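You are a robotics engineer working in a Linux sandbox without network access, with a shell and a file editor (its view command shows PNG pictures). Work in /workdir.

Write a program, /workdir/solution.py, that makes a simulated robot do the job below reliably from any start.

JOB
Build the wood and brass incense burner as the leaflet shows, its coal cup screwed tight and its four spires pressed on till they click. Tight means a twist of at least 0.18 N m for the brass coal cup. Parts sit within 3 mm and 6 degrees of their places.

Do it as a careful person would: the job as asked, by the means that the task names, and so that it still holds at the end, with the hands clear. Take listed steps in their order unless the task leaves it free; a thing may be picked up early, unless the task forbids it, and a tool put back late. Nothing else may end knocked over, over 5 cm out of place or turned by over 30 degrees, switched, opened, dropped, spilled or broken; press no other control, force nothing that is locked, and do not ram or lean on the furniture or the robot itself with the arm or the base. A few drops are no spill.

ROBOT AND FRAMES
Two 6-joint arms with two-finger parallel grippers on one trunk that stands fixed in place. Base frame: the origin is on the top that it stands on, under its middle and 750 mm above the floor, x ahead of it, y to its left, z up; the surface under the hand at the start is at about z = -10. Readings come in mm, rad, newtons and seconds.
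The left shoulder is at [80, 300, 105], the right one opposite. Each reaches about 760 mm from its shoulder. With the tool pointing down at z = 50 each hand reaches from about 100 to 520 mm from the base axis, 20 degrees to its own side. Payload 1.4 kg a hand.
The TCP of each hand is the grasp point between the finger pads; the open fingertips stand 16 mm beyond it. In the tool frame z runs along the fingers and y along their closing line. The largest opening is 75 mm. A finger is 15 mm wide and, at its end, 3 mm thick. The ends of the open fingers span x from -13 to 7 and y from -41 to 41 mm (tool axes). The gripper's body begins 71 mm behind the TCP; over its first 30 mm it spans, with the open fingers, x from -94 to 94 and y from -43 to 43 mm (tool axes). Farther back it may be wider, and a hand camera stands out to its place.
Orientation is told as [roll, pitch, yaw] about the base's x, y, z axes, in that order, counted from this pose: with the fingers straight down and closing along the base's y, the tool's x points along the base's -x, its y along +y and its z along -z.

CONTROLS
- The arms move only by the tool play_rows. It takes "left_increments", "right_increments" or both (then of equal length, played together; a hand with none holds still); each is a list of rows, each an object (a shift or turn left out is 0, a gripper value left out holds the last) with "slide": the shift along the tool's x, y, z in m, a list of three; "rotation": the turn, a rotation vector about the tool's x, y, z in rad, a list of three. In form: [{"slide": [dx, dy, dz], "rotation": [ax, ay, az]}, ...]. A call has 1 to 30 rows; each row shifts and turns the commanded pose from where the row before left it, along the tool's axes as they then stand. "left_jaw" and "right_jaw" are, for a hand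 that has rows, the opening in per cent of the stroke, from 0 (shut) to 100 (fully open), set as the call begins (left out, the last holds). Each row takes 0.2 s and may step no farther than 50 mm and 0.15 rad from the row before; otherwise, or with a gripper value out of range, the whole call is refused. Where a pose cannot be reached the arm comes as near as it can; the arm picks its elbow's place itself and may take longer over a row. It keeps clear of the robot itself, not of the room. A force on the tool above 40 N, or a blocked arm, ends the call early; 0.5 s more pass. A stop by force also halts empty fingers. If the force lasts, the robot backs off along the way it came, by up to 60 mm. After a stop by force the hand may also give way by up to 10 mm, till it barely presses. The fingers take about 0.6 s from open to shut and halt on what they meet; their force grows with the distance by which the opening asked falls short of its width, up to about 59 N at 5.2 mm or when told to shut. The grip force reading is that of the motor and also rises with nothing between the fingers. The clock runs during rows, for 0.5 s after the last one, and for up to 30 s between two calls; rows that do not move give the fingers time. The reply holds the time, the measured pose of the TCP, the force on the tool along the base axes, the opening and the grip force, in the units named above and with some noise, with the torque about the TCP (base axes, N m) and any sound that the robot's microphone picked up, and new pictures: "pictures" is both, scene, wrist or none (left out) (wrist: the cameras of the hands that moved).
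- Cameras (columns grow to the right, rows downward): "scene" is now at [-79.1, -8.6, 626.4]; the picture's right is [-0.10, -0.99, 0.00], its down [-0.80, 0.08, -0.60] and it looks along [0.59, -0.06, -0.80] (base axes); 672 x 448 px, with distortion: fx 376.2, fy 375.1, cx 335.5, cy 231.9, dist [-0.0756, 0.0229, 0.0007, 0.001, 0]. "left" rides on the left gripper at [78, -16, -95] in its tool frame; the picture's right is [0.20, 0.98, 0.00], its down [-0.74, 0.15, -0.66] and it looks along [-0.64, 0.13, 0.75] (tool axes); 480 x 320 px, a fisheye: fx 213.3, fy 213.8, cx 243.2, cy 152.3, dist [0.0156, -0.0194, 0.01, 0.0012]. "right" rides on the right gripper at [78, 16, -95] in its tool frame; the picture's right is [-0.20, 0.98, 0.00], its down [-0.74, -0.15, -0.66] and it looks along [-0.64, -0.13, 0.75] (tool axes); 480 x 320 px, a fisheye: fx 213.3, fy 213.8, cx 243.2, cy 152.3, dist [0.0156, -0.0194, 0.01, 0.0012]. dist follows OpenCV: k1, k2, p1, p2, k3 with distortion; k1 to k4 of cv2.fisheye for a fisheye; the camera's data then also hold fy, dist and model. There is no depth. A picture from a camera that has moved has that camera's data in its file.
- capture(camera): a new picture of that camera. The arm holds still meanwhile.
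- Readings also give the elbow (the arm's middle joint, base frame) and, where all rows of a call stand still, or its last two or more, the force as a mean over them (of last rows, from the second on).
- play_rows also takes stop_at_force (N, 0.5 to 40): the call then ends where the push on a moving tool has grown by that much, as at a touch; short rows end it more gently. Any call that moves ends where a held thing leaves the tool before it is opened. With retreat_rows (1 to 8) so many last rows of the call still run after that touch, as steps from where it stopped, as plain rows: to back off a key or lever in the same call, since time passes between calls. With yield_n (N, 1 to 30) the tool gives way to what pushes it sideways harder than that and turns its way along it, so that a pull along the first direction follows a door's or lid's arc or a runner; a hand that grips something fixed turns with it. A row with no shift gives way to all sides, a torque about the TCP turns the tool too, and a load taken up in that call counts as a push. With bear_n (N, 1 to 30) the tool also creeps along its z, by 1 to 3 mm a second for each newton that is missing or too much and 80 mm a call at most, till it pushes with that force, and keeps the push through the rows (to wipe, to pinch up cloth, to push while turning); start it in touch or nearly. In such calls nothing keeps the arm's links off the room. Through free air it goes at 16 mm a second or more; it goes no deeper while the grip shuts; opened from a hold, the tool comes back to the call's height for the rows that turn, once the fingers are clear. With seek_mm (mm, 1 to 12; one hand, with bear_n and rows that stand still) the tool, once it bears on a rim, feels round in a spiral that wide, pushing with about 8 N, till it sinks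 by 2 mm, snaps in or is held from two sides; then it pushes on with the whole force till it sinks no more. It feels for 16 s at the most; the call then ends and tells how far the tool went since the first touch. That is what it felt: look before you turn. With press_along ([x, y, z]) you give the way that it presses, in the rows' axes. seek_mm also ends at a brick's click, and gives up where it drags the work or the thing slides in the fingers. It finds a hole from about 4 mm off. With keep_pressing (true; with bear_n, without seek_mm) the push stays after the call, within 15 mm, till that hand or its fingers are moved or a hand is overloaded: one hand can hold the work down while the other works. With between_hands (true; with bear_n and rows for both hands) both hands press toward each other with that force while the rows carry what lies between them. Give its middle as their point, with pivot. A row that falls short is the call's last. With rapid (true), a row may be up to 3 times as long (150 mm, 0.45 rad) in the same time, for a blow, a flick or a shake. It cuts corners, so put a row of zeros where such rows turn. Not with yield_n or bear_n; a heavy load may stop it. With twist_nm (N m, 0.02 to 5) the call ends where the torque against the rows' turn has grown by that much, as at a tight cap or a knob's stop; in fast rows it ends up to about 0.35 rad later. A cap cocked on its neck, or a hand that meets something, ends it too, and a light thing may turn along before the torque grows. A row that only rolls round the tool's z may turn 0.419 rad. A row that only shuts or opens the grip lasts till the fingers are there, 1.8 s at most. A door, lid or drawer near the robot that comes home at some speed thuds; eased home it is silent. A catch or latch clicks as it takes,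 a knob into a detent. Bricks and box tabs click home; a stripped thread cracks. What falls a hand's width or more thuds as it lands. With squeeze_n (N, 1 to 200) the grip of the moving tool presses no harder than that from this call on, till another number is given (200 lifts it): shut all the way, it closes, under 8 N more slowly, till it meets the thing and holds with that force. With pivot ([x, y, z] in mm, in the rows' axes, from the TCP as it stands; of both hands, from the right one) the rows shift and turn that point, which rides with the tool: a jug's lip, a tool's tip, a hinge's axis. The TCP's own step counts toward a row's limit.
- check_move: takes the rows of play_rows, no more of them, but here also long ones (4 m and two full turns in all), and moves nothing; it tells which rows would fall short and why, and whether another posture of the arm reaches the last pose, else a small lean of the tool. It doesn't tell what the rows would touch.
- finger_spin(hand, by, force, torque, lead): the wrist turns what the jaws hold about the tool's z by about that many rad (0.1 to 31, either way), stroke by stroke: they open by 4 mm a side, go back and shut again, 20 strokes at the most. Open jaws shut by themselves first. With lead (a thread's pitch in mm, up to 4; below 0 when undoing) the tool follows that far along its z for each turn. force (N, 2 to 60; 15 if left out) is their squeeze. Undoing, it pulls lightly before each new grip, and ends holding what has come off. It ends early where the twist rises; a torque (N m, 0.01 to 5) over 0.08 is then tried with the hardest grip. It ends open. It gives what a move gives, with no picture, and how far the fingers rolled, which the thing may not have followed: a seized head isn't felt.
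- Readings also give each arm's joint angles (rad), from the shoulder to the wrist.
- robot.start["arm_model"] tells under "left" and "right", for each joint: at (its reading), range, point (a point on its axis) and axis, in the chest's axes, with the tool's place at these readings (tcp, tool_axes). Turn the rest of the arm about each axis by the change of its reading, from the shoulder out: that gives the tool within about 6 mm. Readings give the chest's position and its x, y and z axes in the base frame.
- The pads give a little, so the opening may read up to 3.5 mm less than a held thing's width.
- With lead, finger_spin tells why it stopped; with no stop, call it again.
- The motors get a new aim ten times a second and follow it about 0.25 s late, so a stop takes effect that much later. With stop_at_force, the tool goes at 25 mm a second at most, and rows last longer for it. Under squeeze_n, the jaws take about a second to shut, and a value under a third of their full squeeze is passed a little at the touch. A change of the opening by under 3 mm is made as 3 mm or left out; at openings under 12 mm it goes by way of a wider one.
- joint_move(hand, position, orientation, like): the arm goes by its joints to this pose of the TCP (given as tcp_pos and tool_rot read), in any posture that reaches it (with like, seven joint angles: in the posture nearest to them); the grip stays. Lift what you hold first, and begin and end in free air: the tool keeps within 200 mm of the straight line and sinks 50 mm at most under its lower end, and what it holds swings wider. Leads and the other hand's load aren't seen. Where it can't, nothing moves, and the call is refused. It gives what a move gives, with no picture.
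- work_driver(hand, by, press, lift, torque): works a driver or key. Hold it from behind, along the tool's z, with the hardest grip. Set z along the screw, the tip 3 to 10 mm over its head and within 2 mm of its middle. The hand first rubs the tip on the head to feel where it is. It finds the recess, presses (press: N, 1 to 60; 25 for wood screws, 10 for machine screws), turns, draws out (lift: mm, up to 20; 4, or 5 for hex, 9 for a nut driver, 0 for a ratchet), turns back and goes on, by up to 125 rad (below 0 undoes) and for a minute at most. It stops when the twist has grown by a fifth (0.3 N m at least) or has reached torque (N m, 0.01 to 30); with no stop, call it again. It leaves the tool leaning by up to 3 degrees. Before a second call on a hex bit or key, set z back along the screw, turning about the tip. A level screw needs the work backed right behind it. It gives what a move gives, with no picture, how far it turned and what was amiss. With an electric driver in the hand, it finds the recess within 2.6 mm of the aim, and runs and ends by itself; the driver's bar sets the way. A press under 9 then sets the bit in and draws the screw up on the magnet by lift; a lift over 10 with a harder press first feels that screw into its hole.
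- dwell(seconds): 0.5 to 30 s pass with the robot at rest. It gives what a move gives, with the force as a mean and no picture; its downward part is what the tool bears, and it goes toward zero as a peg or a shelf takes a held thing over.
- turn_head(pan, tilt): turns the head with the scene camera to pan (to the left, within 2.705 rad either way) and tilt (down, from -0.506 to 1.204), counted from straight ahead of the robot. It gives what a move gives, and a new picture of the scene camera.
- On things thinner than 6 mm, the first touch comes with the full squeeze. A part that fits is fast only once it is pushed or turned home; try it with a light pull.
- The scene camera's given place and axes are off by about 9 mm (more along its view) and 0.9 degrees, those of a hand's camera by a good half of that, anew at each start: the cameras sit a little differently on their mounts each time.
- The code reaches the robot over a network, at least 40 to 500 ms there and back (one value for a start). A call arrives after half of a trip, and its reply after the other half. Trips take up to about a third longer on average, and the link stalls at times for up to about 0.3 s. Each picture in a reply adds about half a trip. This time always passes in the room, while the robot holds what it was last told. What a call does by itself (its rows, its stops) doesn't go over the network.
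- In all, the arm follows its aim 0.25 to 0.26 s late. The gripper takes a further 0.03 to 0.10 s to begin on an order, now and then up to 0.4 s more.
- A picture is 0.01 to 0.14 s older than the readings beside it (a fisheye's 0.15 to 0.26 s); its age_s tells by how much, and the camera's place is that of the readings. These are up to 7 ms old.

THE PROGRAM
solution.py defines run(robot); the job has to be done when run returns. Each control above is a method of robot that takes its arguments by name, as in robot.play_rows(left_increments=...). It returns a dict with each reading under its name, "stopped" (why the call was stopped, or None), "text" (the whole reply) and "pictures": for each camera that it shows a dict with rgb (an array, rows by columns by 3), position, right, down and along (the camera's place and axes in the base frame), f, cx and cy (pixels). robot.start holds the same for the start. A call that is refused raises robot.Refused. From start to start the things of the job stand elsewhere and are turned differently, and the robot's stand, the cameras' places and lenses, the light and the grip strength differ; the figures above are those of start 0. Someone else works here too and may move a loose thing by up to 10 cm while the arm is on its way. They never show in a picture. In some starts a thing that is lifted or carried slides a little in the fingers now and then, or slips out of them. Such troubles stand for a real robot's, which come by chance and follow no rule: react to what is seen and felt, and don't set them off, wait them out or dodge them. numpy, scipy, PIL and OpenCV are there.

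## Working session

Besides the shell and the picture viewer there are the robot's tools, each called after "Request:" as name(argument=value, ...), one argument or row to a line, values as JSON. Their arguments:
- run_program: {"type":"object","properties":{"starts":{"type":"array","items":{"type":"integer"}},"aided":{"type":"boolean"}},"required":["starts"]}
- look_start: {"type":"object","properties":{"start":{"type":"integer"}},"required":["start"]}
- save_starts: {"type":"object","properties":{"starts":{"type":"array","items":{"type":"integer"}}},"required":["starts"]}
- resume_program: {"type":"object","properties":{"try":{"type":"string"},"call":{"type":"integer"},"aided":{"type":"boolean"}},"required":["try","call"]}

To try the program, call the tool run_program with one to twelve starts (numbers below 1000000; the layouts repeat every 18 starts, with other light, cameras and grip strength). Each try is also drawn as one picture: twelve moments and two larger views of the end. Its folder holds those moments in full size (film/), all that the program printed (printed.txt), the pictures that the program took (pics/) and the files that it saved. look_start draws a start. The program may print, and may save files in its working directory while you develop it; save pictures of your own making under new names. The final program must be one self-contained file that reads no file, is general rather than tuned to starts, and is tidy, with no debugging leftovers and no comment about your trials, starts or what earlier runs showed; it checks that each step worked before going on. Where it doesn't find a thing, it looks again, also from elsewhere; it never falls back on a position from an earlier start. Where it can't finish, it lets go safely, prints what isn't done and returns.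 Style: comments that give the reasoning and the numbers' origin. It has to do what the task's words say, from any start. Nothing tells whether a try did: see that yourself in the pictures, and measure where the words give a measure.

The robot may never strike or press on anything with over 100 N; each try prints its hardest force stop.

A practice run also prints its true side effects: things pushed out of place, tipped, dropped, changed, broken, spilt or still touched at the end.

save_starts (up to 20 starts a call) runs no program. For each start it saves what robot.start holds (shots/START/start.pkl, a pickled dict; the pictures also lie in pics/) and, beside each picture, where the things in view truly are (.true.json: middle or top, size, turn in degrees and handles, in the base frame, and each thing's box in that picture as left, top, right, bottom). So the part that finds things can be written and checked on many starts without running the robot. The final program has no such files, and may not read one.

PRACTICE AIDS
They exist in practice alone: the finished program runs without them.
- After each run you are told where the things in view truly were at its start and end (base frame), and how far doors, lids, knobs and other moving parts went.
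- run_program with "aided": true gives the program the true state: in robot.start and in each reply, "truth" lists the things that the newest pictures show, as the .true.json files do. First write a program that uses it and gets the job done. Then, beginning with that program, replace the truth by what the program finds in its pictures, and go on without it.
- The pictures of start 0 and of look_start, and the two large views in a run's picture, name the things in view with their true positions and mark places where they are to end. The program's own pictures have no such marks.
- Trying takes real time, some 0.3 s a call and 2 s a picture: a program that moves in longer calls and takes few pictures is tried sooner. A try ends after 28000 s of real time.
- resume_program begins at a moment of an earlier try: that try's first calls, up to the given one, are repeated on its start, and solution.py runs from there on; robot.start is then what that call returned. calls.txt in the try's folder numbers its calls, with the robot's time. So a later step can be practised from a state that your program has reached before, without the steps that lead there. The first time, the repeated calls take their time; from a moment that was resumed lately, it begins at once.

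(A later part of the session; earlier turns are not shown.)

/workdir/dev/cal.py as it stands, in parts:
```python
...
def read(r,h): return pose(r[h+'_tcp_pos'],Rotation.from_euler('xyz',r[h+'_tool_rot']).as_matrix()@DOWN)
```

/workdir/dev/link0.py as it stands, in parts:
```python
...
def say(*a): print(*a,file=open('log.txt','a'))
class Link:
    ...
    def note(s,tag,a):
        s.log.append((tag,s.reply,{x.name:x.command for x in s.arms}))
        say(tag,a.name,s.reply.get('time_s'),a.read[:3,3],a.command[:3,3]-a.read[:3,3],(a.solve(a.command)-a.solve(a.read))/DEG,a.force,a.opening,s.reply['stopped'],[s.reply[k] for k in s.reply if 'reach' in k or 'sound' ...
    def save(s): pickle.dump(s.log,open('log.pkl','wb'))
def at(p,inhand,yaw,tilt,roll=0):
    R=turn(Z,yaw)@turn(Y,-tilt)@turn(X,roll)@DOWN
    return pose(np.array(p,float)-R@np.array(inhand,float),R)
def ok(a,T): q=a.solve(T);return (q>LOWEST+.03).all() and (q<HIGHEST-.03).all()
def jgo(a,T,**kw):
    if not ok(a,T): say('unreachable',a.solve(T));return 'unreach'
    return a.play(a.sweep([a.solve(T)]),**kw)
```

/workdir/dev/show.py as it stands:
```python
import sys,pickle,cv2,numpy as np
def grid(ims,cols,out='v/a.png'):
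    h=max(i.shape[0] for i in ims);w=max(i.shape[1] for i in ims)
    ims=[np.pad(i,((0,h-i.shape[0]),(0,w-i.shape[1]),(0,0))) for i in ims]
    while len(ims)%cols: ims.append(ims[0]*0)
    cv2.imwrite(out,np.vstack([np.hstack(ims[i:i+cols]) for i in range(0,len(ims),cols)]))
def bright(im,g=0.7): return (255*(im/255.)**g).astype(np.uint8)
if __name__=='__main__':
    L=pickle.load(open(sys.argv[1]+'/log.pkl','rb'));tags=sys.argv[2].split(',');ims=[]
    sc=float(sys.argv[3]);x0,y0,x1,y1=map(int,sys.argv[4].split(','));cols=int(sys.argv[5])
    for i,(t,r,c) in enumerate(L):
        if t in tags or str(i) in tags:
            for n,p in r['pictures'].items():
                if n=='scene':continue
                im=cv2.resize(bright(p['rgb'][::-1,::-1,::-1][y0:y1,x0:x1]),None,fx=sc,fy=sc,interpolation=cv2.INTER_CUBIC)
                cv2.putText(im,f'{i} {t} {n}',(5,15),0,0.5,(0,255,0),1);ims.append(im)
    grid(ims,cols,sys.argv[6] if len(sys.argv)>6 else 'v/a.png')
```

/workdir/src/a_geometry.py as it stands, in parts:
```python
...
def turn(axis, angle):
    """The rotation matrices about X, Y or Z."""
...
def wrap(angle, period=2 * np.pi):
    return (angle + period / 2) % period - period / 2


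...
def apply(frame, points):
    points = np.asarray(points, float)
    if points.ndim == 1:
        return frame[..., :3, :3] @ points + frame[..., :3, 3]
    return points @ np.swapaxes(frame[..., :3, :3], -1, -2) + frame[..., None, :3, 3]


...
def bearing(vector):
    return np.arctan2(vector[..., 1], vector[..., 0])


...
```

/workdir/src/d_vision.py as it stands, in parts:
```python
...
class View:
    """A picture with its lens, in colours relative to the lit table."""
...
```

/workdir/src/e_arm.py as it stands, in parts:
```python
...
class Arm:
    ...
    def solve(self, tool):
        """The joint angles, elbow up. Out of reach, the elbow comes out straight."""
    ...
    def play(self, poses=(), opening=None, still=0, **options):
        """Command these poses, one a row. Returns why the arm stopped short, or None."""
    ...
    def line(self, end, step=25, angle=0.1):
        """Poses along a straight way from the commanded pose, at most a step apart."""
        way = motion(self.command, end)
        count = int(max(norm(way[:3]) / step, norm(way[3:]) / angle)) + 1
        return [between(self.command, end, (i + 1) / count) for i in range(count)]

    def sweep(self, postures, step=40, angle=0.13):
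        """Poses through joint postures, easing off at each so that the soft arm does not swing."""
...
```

View /workdir/v/a.png

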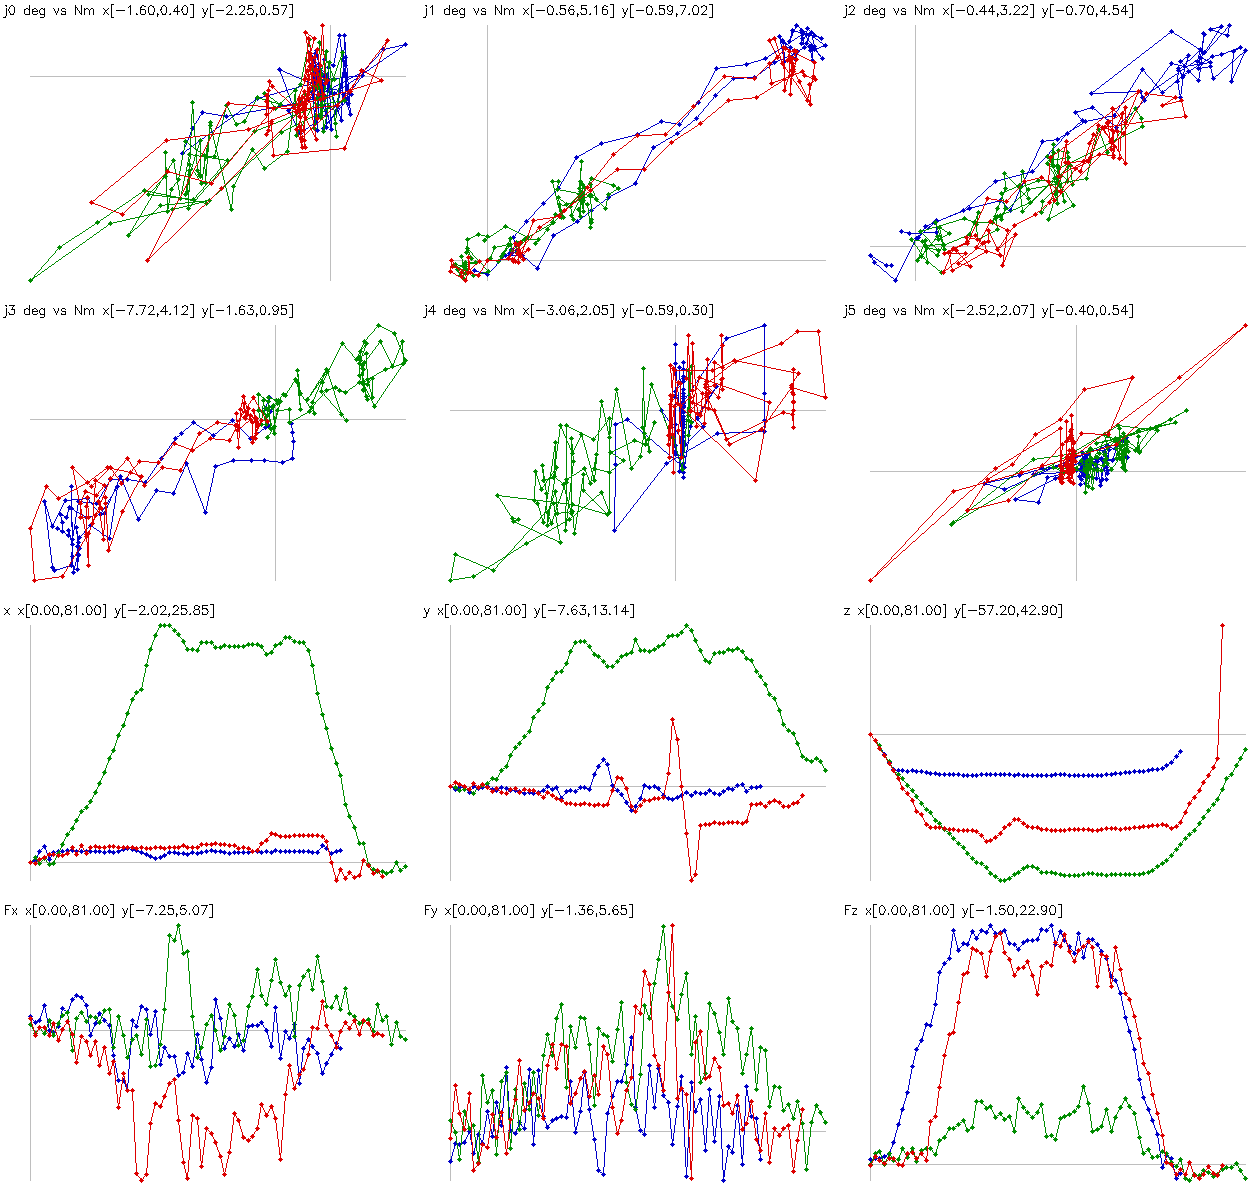

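```bash
cd /workdir && python3 - <<'E'
import cv2,glob,numpy as np
f=sorted(glob.glob('runs/007_start0/film/*'))
cv2.imwrite('v/a.png',np.hstack([cv2.imread(f[i])[:,:340] for i in (3,6,9)]))
E
cat > dev/e7.py <<'E'
def run(robot):
    L=Link(robot);A=dict(zip(('left','right'),L.arms))
    park={h:at([370,300*a.side,230],[0,0,0],0,.6) for h,a in A.items()}
    for h,a in A.items(): jgo(a,park[h])
    T=list(robot.start['truth'])
    def find(name,near=None):
        C=[t for t in L.reply.get('truth',T) if t['name']==name] or [t for t in T if t['name']==name]
        return min(C,key=lambda t:0 if near is None else np.hypot(t['centre'][0]-near[0],t['centre'][1]-near[1]))
    z=find('incense burner foot')['foot_top_z'][0]
    def pic(a,T,tag,line=False,**kw):
        if not ok(a,T): say('skip',tag,a.solve(T));return
        a.play(a.line(T,15) if line else a.sweep([a.solve(T)]),**kw);a.play(still=2,pictures='wrist');L.note(tag,a)
    def show(h,name,full,dz,near=None,jaw=75,tilt=.45,dy=0):
        a=A[h];o=A['left' if h=='right' else 'right']
        def aim():
            t=find(full,near);p=np.array([*t['centre'][:2],z+dz])+([2.5,4.5,3] if h=='right' else [4,6,1]);yaw=bearing(p-a.base)+dy
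            if name=='head':
                yaw+=wrap(np.radians(t['yaw'])-yaw,np.pi/2);p=p+turn(Z,yaw)@[0,-52,0]
            if name=='spire': yaw=np.radians(t['yaw'])
            return p,yaw
        p,yaw=aim();az=bearing(p-a.base)
        hi=at([60+330*np.cos(az),300*a.side+330*np.sin(az),240],[0,0,0],az,0.5)
        jgo(a,hi,opening=75)
        pic(a,at(p+[0,0,30],[0,0,50],yaw,tilt),name+'0');p,yaw=aim()
        if name in('cup','dome','spindle','spire'):
            for d,t in ((-.6,.45),(-.3,.7),(.3,.7),(.6,.45)):
                pic(a,at(p+[0,0,38],[0,0,0],az+d,t),name+'0')
        pic(a,at(p+[0,0,30],[0,0,30],yaw,tilt),name+'0',opening=jaw);p,yaw=aim()
        pic(a,at(p,[0,0,0],yaw,tilt),name+'0',True)
        a.play(opening=0,still=8,squeeze_n=30,pictures='wrist');L.note(name+'1',a)
        pic(a,at(p+[0,0,60],[0,0,0],yaw,tilt),name+'1',True)
        pic(a,hi,name+'1')
        q=np.array([230,20*a.side,270.]);big=name=='head'
        for tt,ot in ((.5,.7),(.5,1.2),(1.0,1.2),(1.5,1.2),(1.7,1.4)):
            if jgo(a,at(q,[0,0,0],bearing(q-a.base),tt),still=1): continue
            m=apply(a.command,[10,45*big,18 if name!='pillar' else 40])
            for s in (1,1.3):
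                pic(o,at(m,[10,0,140 if big else 85],bearing(q-o.base)*s,ot),name)
            jgo(o,at(m,[10,0,190],bearing(q-o.base),.8))
        jgo(o,park[o.name]);jgo(a,hi)
        pic(a,at(p+[0,0,60],[0,0,0],yaw,tilt),name+'1')
        a.play(a.line(at(p,[0,0,0],yaw,tilt),12));a.play(opening=jaw,still=4)
        pic(a,at(p+[0,0,60],[0,0,0],yaw,tilt),name+'0',True)
        jgo(a,hi)
    show('right','cup','brass coal cup',48)
    show('right','dome','pierced brass dome',50)
    show('right','head','incense burner head',44)
    jgo(A['right'],park['right'])
    show('left','spindle','red middle spindle',60)
    show('left','spire','brass corner spire',18,(310,316),40,0)
    show('left','pillar','turned pillar',74,(320,170),40)
    L.save()
E
cat src/a_geometry.py src/e_arm.py dev/link0.py dev/e7.py > solution.py
```

```text
(no output)
```

View /workdir/v/a.png

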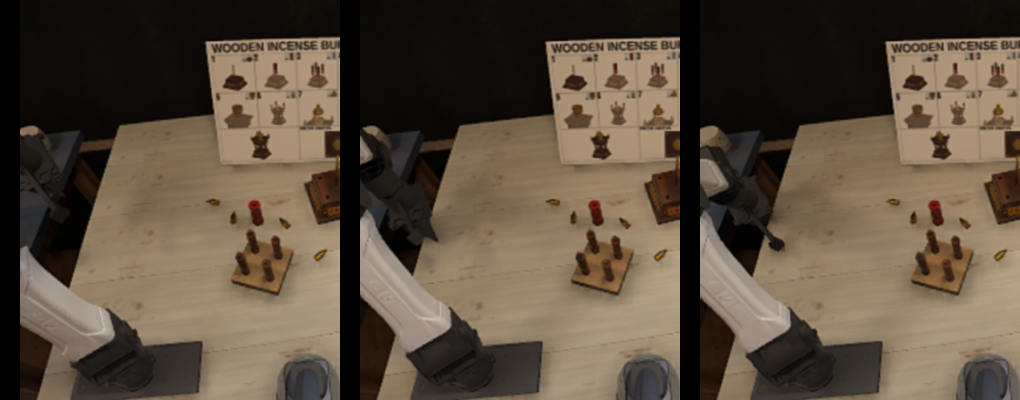

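Request:
run_program(
  starts=[22],
  aided=true,
)

```text
start 22: the program ran to its end; ended at 545 s after 307 calls; force stops 0; side effects: none; picture: runs/008_start22/film.png
truly, at the start (base frame, mm): incense burner foot middle [284.0, -118.0, 69.0], turned 11.0 degrees; turned pillar middle [373.0, 164.0, 46.0], turned -90.0 degrees; turned pillar middle [373.0, 112.0, 46.0], turned -90.0 degrees; turned pillar middle [321.0, 164.0, 46.0], turned -90.0 degrees; turned pillar middle [321.0, 112.0, 46.0], turned -90.0 degrees; red middle spindle middle [359.0, 292.0, 26.0], turned -28.0 degrees; incense burner head middle [249.0, -399.0, 22.0], turned -147.0 degrees; pierced brass dome middle [513.0, -202.0, 19.0], turned 109.0 degrees; brass coal cup middle [522.0, -103.0, 21.0], turned 49.0 degrees; brass corner spire middle [335.0, -11.0, 1.0], turned -158.0 degrees; brass corner spire middle [323.0, 239.0, 1.0], turned 90.0 degrees; brass corner spire middle [158.0, 38.0, 1.0], turned 113.0 degrees; brass corner spire middle [310.0, 316.0, 1.0], turned 32.0 degrees; pillar holder middle [347.0, 138.0, 4.0], turned -90.0 degrees; leaflet middle [597.0, 206.0, 126.0], turned -107.0 degrees; tin of brass polish middle [647.0, -496.0, 8.0], turned -84.0 degrees
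truly, at the end (base frame, mm): incense burner foot middle [284.0, -118.0, 69.0], turned 11.0 degrees; turned pillar middle [373.0, 164.0, 46.0], turned -90.0 degrees; turned pillar middle [373.0, 112.0, 46.0], turned -90.0 degrees; turned pillar middle [321.0, 164.0, 46.0], turned -90.0 degrees; turned pillar middle [325.0, 9.0, 3.0], turned 91.0 degrees; red middle spindle middle [349.0, 281.0, 6.0], turned 28.0 degrees; incense burner head middle [261.0, -407.0, 22.0], turned -149.0 degrees; pierced brass dome middle [512.0, -196.0, 19.0], turned 108.0 degrees; brass coal cup middle [515.0, -104.0, 21.0], turned 48.0 degrees; brass corner spire middle [337.0, -15.0, 1.0], turned -73.0 degrees; brass corner spire middle [343.0, 202.0, 1.0], turned 120.0 degrees; brass corner spire middle [158.0, 38.0, 1.0], turned 113.0 degrees; brass corner spire middle [310.0, 316.0, 1.0], turned 32.0 degrees; pillar holder middle [347.0, 138.0, 4.0], turned -90.0 degrees; leaflet middle [597.0, 206.0, 126.0], turned -107.0 degrees; tin of brass polish middle [647.0, -496.0, 8.0], turned -84.0 degrees
```

```bash
cd /workdir; grep -v 'None \[\]' runs/008_start22/log.txt | grep -v '^skip' | sed 's/  */ /g' | cut -c1-330; grep -E '^[a-z]+1 ' runs/008_start22/log.txt | sed 's/  */ /g' | cut -c1-150; python3 dev/show.py runs/008_start22 cup,dome 2 140,70,340,250 4
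```

```text
unreachable [-1.08 -0.18 0.9 1.62 0. 0. ]
unreachable [-1.08 -0.18 0.9 1.62 0. 0. ]
unreachable [-1.02 -0.18 0.88 1.64 -0.04 -0.04]
unreachable [-0.97 -0.14 0.8 1.69 -0.08 -0.08]
unreachable [-0.96 -0.12 0.74 1.72 -0.09 -0.08]
unreachable [-1.08 -0.18 0.9 1.62 0. 0. ]
unreachable [-1.08 -0.18 0.9 1.62 0. 0. ]
unreachable [-1.02 -0.18 0.88 1.64 -0.04 -0.04]
unreachable [-0.97 -0.14 0.8 1.69 -0.08 -0.08]
unreachable [-0.96 -0.12 0.74 1.72 -0.09 -0.08]
unreachable [-1.3 -0.27 0.94 1.68 0.15 0.15]
unreachable [-1.3 -0.27 0.94 1.68 0.15 0.15]
unreachable [-1.23 -0.27 0.92 1.7 0.1 0.1 ]
unreachable [-1.17 -0.25 0.84 1.75 0.06 0.06]
unreachable [-1.15 -0.22 0.79 1.77 0.05 0.05]
unreachable [ 1.08 -0.18 0.9 1.62 -0. -0. ]
unreachable [ 1.08 -0.18 0.9 1.62 -0. -0. ]
unreachable [ 1.02 -0.18 0.88 1.64 0.04 0.04]
unreachable [ 0.97 -0.14 0.8 1.69 0.08 0.08]
unreachable [ 0.96 -0.12 0.74 1.72 0.09 0.08]
unreachable [ 1.08 -0.18 0.9 1.62 -0. -0. ]
unreachable [ 1.08 -0.18 0.9 1.62 -0. -0. ]
unreachable [ 1.02 -0.18 0.88 1.64 0.04 0.04]
unreachable [ 0.97 -0.14 0.8 1.69 0.08 0.08]
unreachable [ 0.96 -0.12 0.74 1.72 0.09 0.08]
unreachable [ 1.02 -0.28 1.11 1.52 0.05 0.04]
unreachable [ 1.02 -0.28 1.11 1.52 0.05 0.04]
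unreachable [ 0.9 -0.25 1.02 1.59 0.13 0.13]
unreachable [ 0.82 -0.17 0.82 1.71 0.19 0.19]
unreachable [ 0.8 -0.11 0.7 1.78 0.2 0.2 ]
cup1 right 31.7 [524.2 -98.3 42.7] [ 0.3 -0.2 2.3] [-0.03 -0.01 -0.5 0.52 -0. -0.01] [-2. -0.6 0.7] 54.6 None []
cup1 right 34.3 [ 521.7 -100.4 99.7] [2.8 1.9 5.3] [ 0.04 0.11 -1.19 0.22 0.08 -0.07] [-1.5 -0.8 -2.1] 54.6 None []
cup1 right 38.0 [ 363.3 -168.5 232.3] [-0.56 -0.17 7.7 ] [ 0. -0.44 -1.12 0.53 0.03 0.06] [0.9 0.1 0.1] 54.6 None []
cup1 right 88.0 [ 518.3 -100.1 100.2] [6.2 1.6 4.8] [-0.15 0.43 -1.49 -0.26 0.11 -0. ] [-0.8 -0.4 -1.5] 54.6 None []
dome1 right 124.9 [ 513.9 -199.4 44.7] [1.6 1.9 2.3] [ 0.2 0.29 -0.96 0.62 -0.1 -0.22] [-1.3 -0.8 0.3] 13.3 None []
dome1 right 127.8 [ 513.4 -198.6 99.4] [2.1 1.1 7.6] [ 0.09 -0.34 -0.98 0.4 -0.08 -0.17] [-0.8 -0.9 -1.1] 13.3 None []
dome1 right 131.2 [ 382.5 -227.1 235.6] [-0.55 -0.45 4.4 ] [-0.07 -0.36 -0.52 0.25 0.07 0.13] [0.9 0.1 0.5] 13.3 None []
dome1 right 181.6 [ 512.9 -196.7 104.2] [ 2.6 -0.8 2.8] [-0.22 0.01 -0.51 -0.07 0.19 0.16] [-2.3 -0.5 -0.5] 13.3 None []
head1 right 206.1 [ 212.8 -424.1 46.9] [-4.91 1.28 -5.9 ] [ 0.49 0.92 0.55 0.24 -1.28 -0.23] [-2.8 1. 6.3] 17.9 None []
head1 right 208.8 [ 204.2 -420.6 94.2] [ 3.69 -2.22 6.8 ] [ 0.35 -0.32 -1.08 0.07 -0.4 -0.58] [ 0. -0.4 -1.9] 12.9 None []
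head1 right 212.2 [ 311.3 -507.7 232.8] [ 2.57 -3.14 7.2 ] [-0.45 0.16 -1.51 -0.03 0.67 0.2 ] [ 0.2 1.4 -2.5] 12.9 None []
head1 right 266.4 [ 202.9 -419.9 96.9] [ 4.99 -2.92 4.1 ] [ 0.06 -0.24 -0.46 -0.92 0.1 -0.16] [-0.2 -0.5 -1.5] 12.9 None []
spindle1 left 305.8 [351.1 239.2 37.5] [11.9 58.8 17.5] [ 8.69 -2.53 -1.3 1. 4.05 -3.19] [-1. -1. -0.3] 0.0 None []
spindle1 left 308.6 [353.6 244. 93.4] [ 9.4 54. 21.6] [ 7.68 -2.32 -2.29 1.53 4.33 -2.26] [ 0.9 -0.7 -0.3] 0.0 None []
spindle1 left 311.5 [388.4 248.9 219.3] [ 1.59 48.92 20.7 ] [ 5.97 -1.47 -2.84 1.48 4.72 -1.03] [-1.1 -0.3 -0.5] 0.0 None []
spindle1 left 362.6 [356.5 243.8 96.7] [ 6.5 54.2 18.3] [ 7.51 -2.6 -1.35 1.16 4.62 -2.1 ] [1.3 0.1 1.6] 0.0 None []
spire1 left 399.1 [300.6 277.7 9.9] [13.4 44.3 3.1] [ 8.9 -1.14 -0.35 -2.43 1.34 -1.24] [ 0. 4.2 11.3] 0.0 None []
spire1 left 401.8 [307.3 272.9 51.9] [ 6.7 49.1 21.1] [ 8.52 -3.19 -2.4 1.8 3.59 -1.12] [ 0.5 -0.5 -0.8] 0.0 None []
spire1 left 405.4 [393.6 280.7 214.5] [-4.83 47.78 25.5 ] [ 5.77 -2.24 -2.99 1.65 4.75 -1.01] [1.4 0.4 0.4] 0.0 None []
spire1 left 457.3 [308.4 271.2 55.5] [ 5.6 50.8 17.5] [ 8.45 -2.96 -1.84 1.3 4.42 -0.61] [-0.2 0.5 1. ] 0.0 None []
pillar1 left 480.4 [299. 118.2 61.3] [26. 51.8 7.7] [ 8.06 -1.74 -0.43 2.06 4.74 -3.05] [ 0.4 0. -0.4] 0.4 None []
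pillar1 left 483.2 [302.4 123.8 119.1] [22.6 46.2 9.9] [ 6.76 -1.53 -0.98 1.95 5.11 -1.94] [-0.3 0.7 -0.9] 0.4 None []
pillar1 left 486.1 [337.8 112.4 231.5] [18.47 42.26 8.5 ] [ 4.93 -0.91 -1.16 1.44 5.86 -0.52] [-0.5 0.6 -0.7] 0.4 None []
pillar1 left 536.6 [302.4 124.7 122.3] [22.6 45.3 6.7] [ 6.44 -1.24 -0.56 1.4 5.51 -1.69] [1.1 0.1 1.2] 0.0 None []
```

View /workdir/v/a.png

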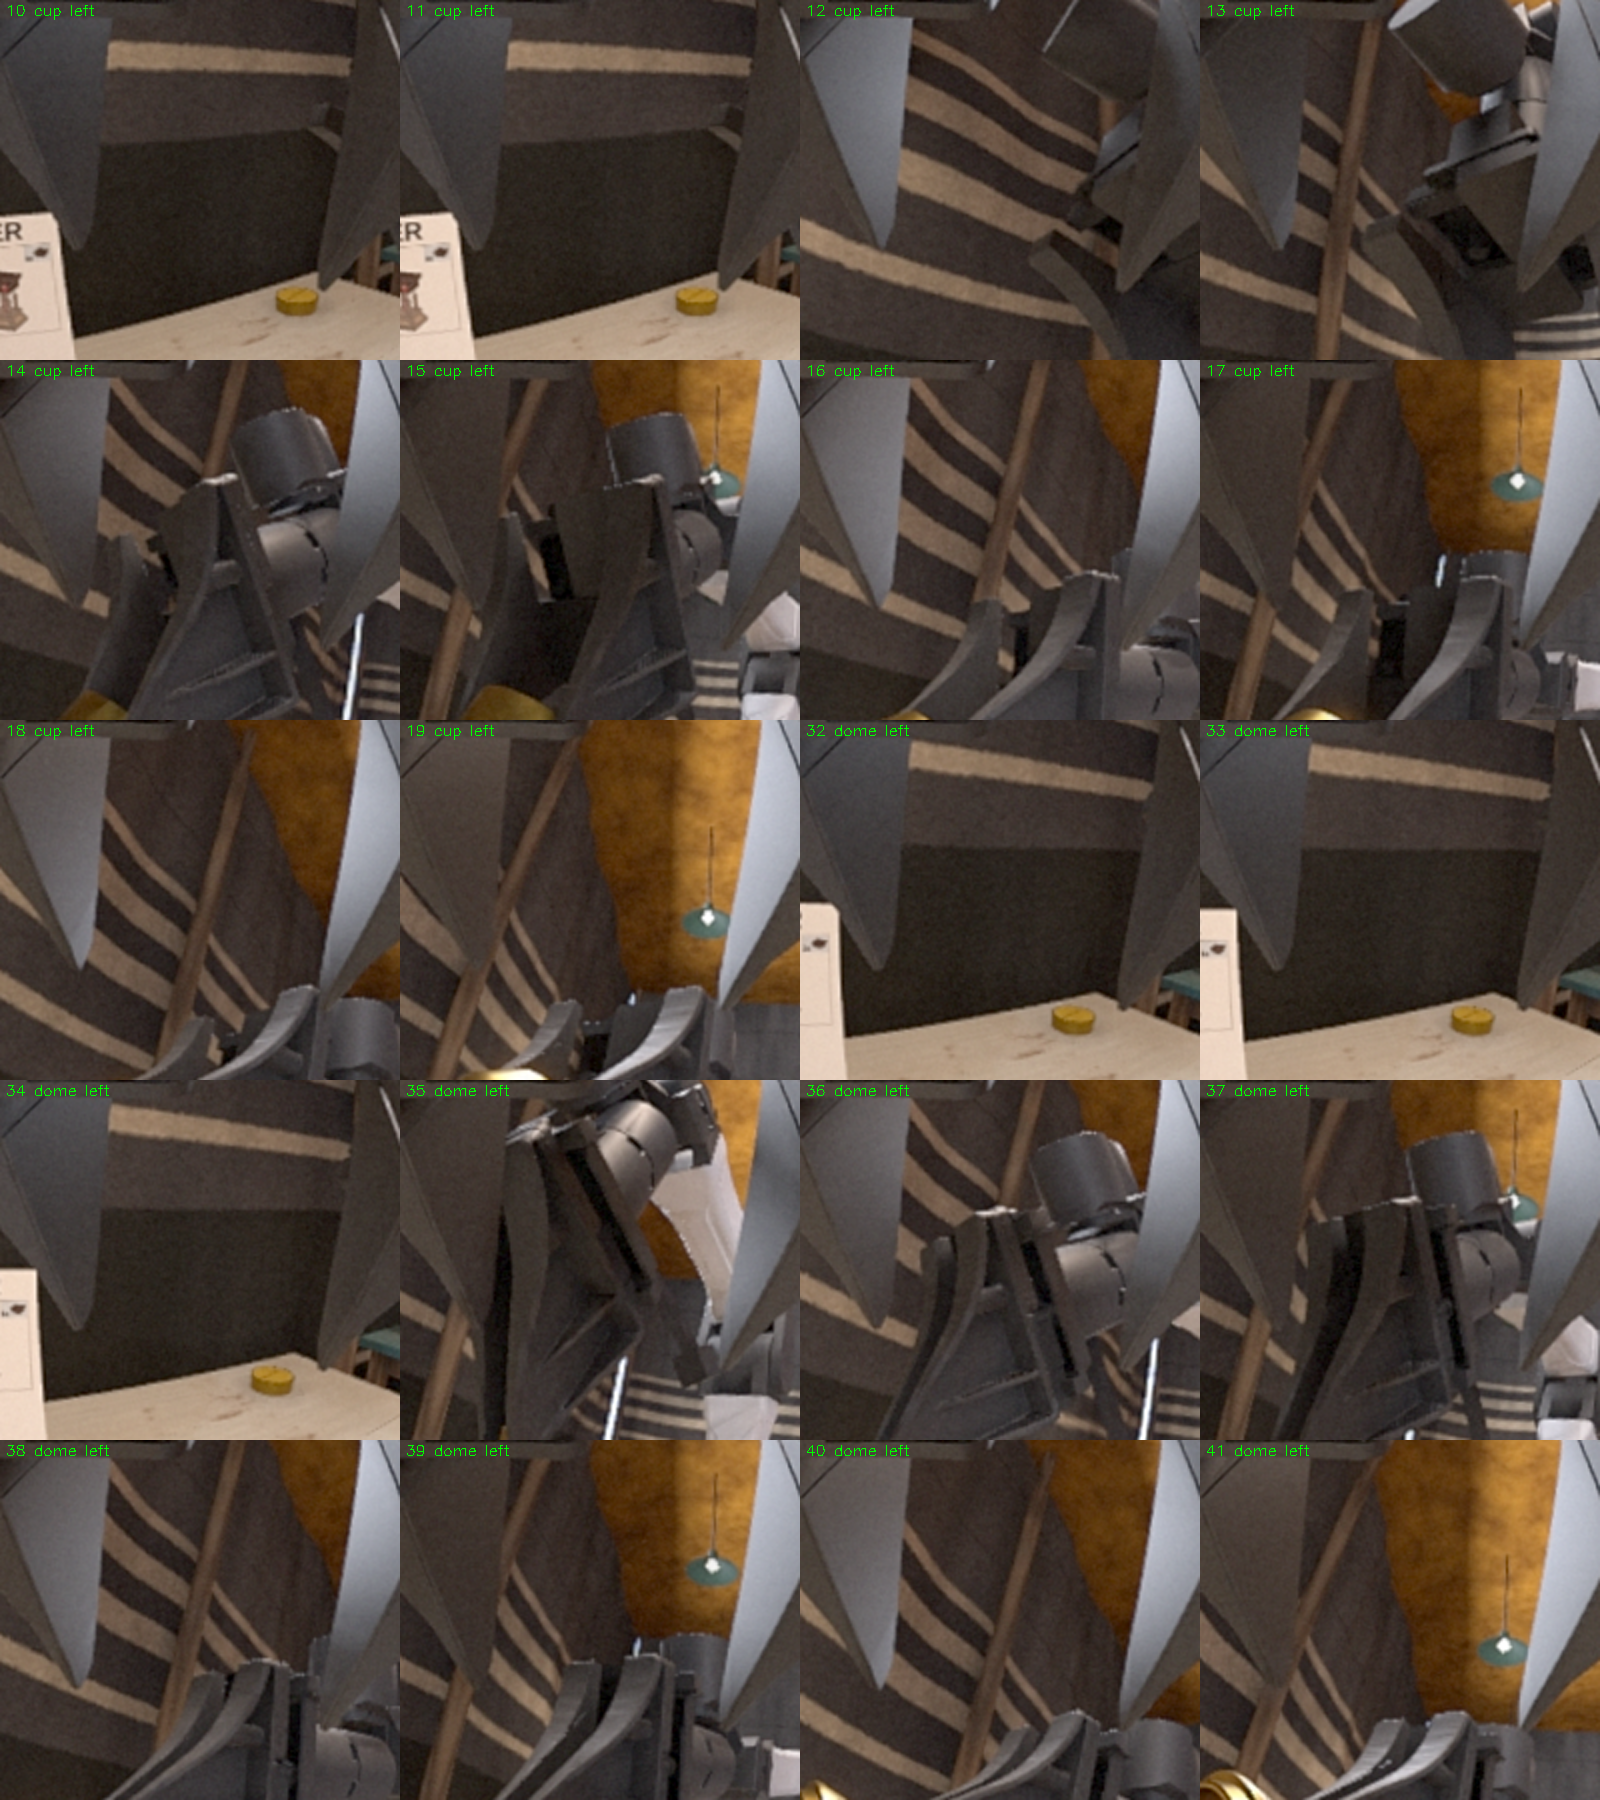

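```bash
cd /workdir && python3 dev/show.py runs/008_start22 14,17,19,37,39,41 2.5 80,200,280,320 3; python3 dev/show.py runs/008_start22 head,head1 1 0,120,480,320 3 v/b.png; grep -E '^cup ' runs/008_start22/log.txt | sed 's/  */ /g' | cut -c1-150; sed -n 20,36p runs/008_start22/calls.txt | cut -c1-250
```

```text
cup left 44.5 [267.5 69.1 308.3] [-0.1 -0.1 0.2] [-0.03 0.04 -0.09 0.06 0.02 0.03] [7. 6.3 0.8] 74.1 None []
cup left 46.8 [267.5 69.1 308.3] [0. 0. 0.] [0. 0. 0. 0. 0. 0.] [6.8 7.3 1. ] 74.1 None []
cup left 51.3 [226. 53.5 311.5] [-31.54 -6.86 -21.97] [-2.06 -0.07 0.37 5.13 -7.52 -1.75] [14.6 7.4 2. ] 73.7 None []
cup left 54.0 [236.1 37.8 313.5] [-18.49 16.67 -23.97] [ 1.39 -0.47 -0.77 10.74 -3.4 -4.12] [9. 1.8 2.9] 74.1 None []
cup left 58.8 [175.4 37.6 298.8] [24.19 17.49 -6.82] [ 1.49 0.02 -0.54 2.72 6.97 -3. ] [0.4 1. 1.2] 74.9 None []
cup left 61.4 [199.8 44. 295.5] [22.94 18.92 -3.52] [ 2.82 -0.27 -2.01 4.7 6.07 -3.95] [ 0.5 -0.8 0.2] 74.9 None []
cup left 66.1 [181.4 44.1 304.3] [22.08 17.41 -5.43] [ 0.78 -0.13 -0.71 2.75 7.73 -2.8 ] [0.6 0.6 1.1] 74.9 None []
cup left 68.8 [204.5 49.6 302.6] [22.14 19.73 -3.73] [ 3.04 -0.26 -2.03 4.84 5.76 -4.4 ] [-1.1 -0.8 -0.3] 74.9 None []
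cup left 72.9 [178.5 51.1 293.2] [22.93 17.73 -6.5 ] [ 1.57 -0.47 -0.66 3.32 6.45 -4.28] [1. 0.4 0.9] 74.9 None []
cup left 75.6 [203.7 57. 288.5] [22.87 20.33 -1.8 ] [ 4.45 -0.39 -3.07 8.17 3.53 -7.74] [-1. 0.2 -1.4] 74.9 None []
20 34.3 s play_rows
21 36.9 s play_rows
22 38.0 s play_rows
23 40.5 s play_rows
24 43.5 s play_rows
25 44.5 s play_rows
26 45.7 s play_rows
27 46.8 s play_rows
28 48.0 s play_rows
29 50.2 s play_rows
30 51.3 s play_rows
31 52.9 s play_rows
32 54.0 s play_rows
33 56.2 s play_rows
34 57.7 s play_rows
35 58.8 s play_rows
36 60.3 s play_rows
```

View /workdir/v/a.png

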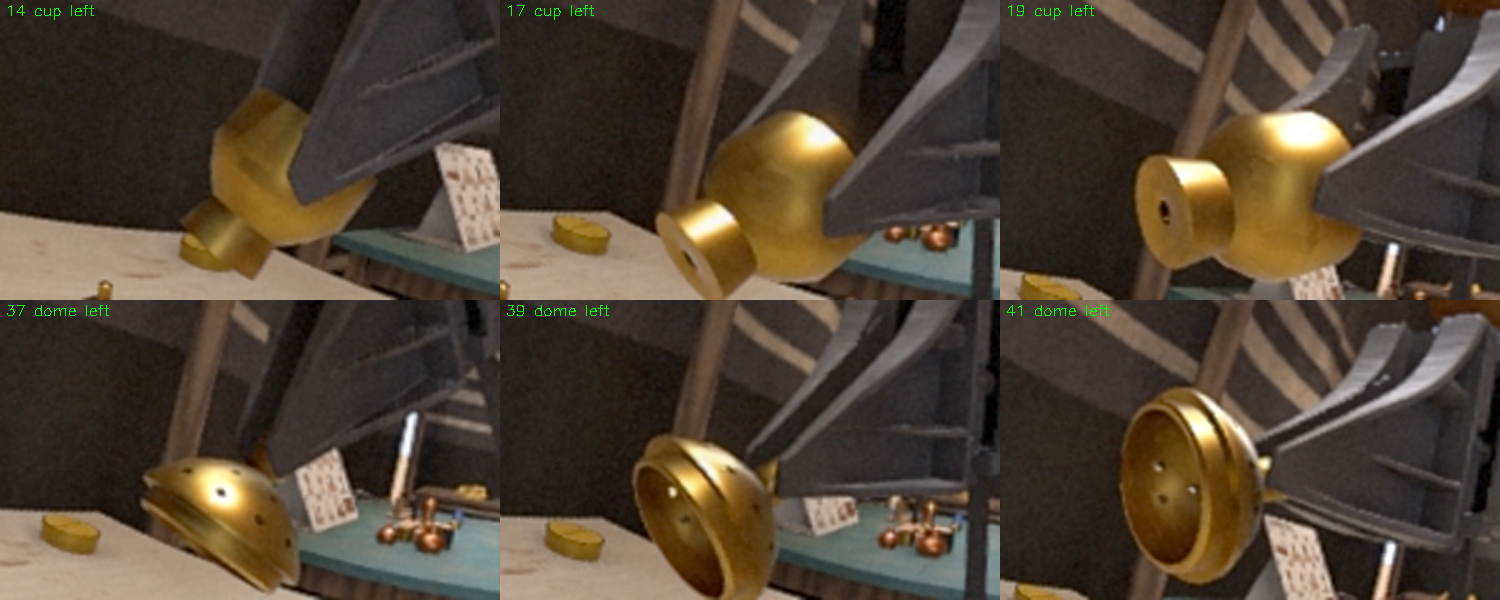

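View /workdir/v/b.png

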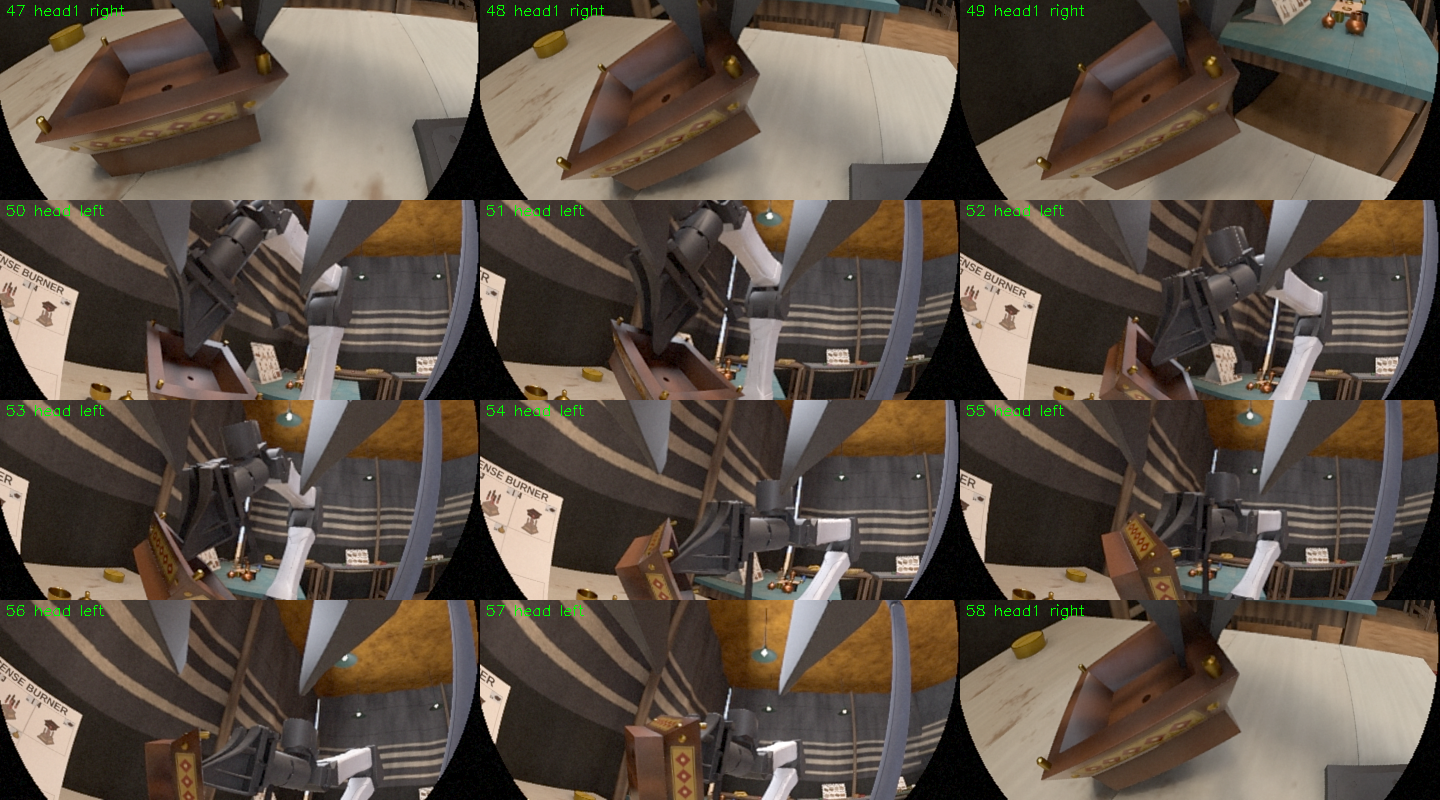

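```bash
cd /workdir && cat > dev/k.py <<'E'
exec(open('dev/cal.py').read())
L=pickle.load(open('runs/008_start22/log.pkl','rb'))
for i,(t,r,c) in enumerate(L):
    if i in (0,1,3,5,7,8,9,22,23,31,44,47,49,14,19,60,61,62):
        (h,p),=r['pictures'].items();print(i,t,h,View(p).white,p['rgb'][60:260,100:380].mean(),p['rgb'][290:310,220:260].mean((0,1)))
print([(i,t) for i,(t,r,c) in enumerate(L) if t[-1] in '01'])
E
python3 dev/k.py; python3 dev/show.py runs/008_start22 2,7,8,23,27,30,44,45,46 1.5 60,110,420,320 3
```

```text
0 cup0 right [158. 136. 109.] 47.12139880952381 [22.35 18.84 15.39]
1 cup0 right [138. 118.  93.] 49.45480952380952 [25.42 22.08 19.46]
3 cup0 right [132. 113.  88.] 31.66067261904762 [17.11 13.89 10.29]
5 cup0 right [147. 127. 101.] 43.7879880952381 [20.23 17.21 14.19]
7 cup1 right [139. 119.  94.] 45.72495238095238 [18.04 15.04 12.11]
8 cup1 right [149. 129. 102.] 41.641535714285716 [19.51 16.55 13.81]
9 cup1 right [148. 128. 104.] 57.67932142857143 [22.25 19.67 17.86]
14 cup left [178. 163. 153.] 39.85317857142857 [15.78 12.08 10.31]
19 cup left [159.  152.  155.5] 49.85475 [23.6  20.13 18.47]
22 dome0 right [128. 110.  86.] 44.368613095238096 [18.86 15.51 12.64]
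23 dome0 right [132. 113.  89.] 52.51529166666667 [24.73 21.34 18.65]
31 dome1 right [139. 121.  98.] 39.01557142857143 [22.93 20.47 18.81]
44 head0 right [171. 154. 131.] 76.54100595238096 [33.69 32.03 31.16]
47 head1 right [156. 142. 123.] 58.29394642857143 [26.45 24.92 23.88]
49 head1 right [117. 105.  90.] 32.90985119047619 [25.78 23.27 21.94]
60 spindle0 left [181. 152. 125.] 100.6865 [23.57 20.37 20.41]
61 spindle0 left [193. 163. 140.] 89.34352976190476 [22.41 19.58 19.98]
62 spindle0 left [184. 155. 131.] 95.17180357142857 [22.33 19.51 19.64]
[(0, 'cup0'), (1, 'cup0'), (2, 'cup0'), (3, 'cup0'), (4, 'cup0'), (5, 'cup0'), (6, 'cup0'), (7, 'cup1'), (8, 'cup1'), (9, 'cup1'), (20, 'cup1'), (21, 'cup0'), (22, 'dome0'), (23, 'dome0'), (24, 'dome0'), (25, 'dome0'), (26, 'dome0'), (27, 'dome0'), (28, 'dome0'), (29, 'dome1'), (30, 'dome1'), (31, 'dome1'), (42, 'dome1'), (43, 'dome0'), (44, 'head0'), (45, 'head0'), (46, 'head0'), (47, 'head1'), (48, 'head1'), (49, 'head1'), (58, 'head1'), (59, 'head0'), (60, 'spindle0'), (61, 'spindle0'), (62, 'spindle0'), (63, 'spindle0'), (64, 'spindle0'), (65, 'spindle0'), (66, 'spindle0'), (67, 'spindle1'), (68, 'spindle1'), (69, 'spindle1'), (80, 'spindle1'), (81, 'spindle0'), (82, 'spire0'), (83, 'spire0'), (84, 'spire0'), (85, 'spire0'), (86, 'spire0'), (87, 'spire0'), (88, 'spire0'), (89, 'spire1'), (90, 'spire1'), (91, 'spire1'), (102, 'spire1'), (103, 'spire0'), (104, 'pillar0'), (105, 'pillar0'), (106, 'pillar0'), (107, 'pillar1'), (108, 'pillar1'), (109, 'pillar1'), (120, 'pillar1'), (121, 'pillar0')]
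```

View /workdir/v/a.png

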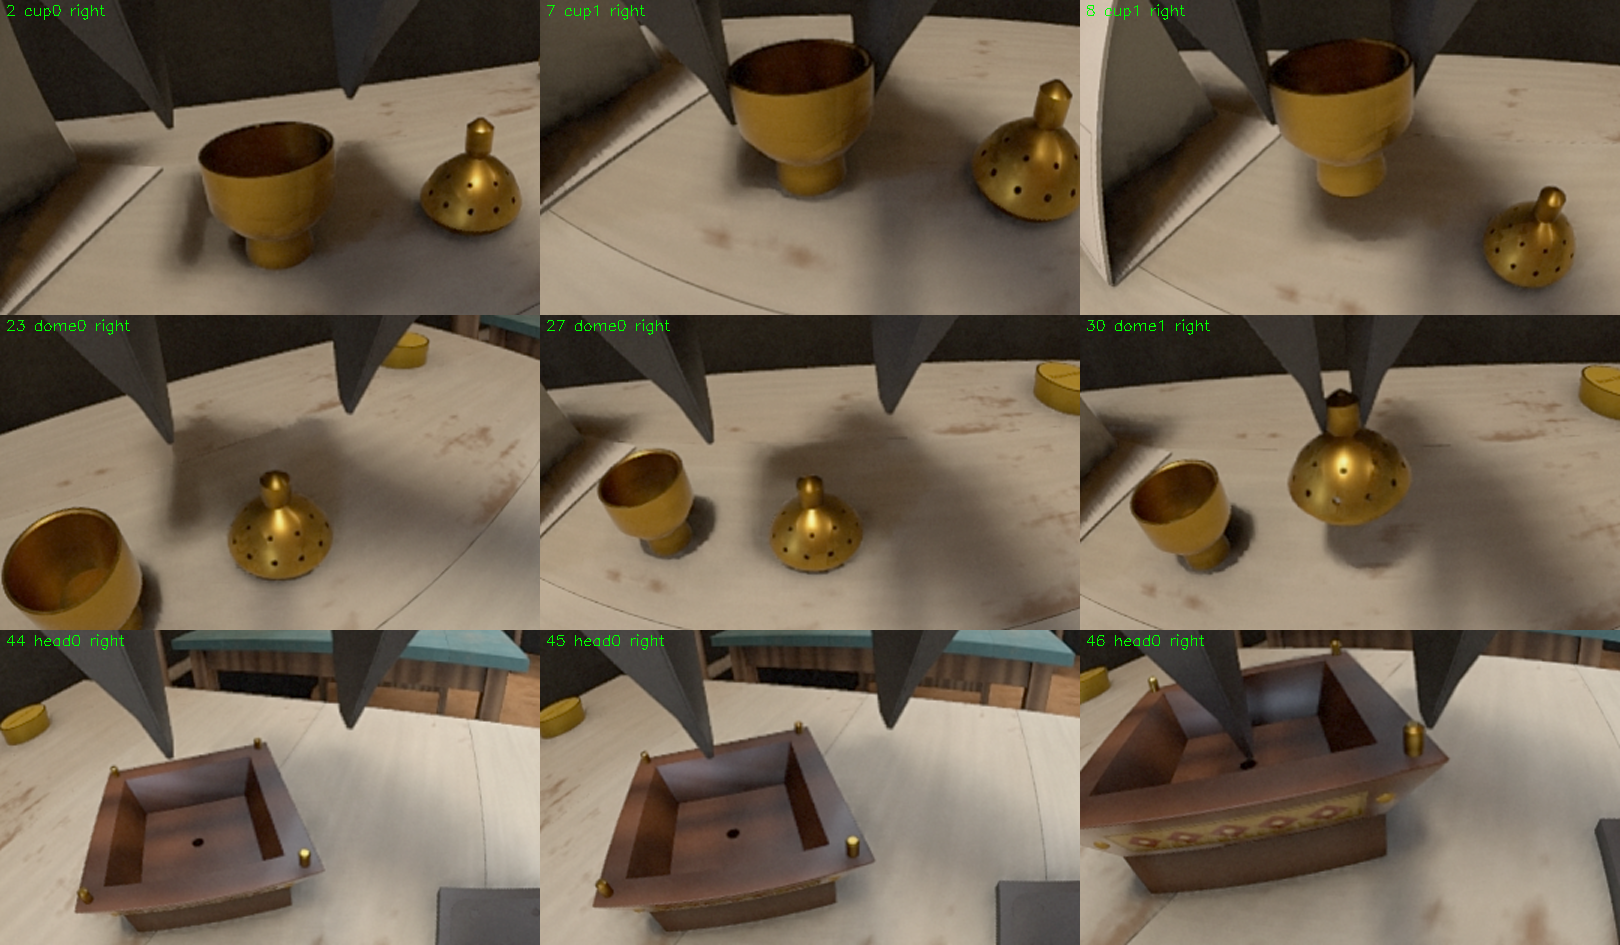

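```bash
cd /workdir && python3 dev/show.py runs/008_start22 62,63,84,85,105,106 3 130,150,300,320 3; python3 dev/show.py runs/004_start4 55,56,71 4 170,110,300,230 3 v/b.png
```

```text
(no output)
```

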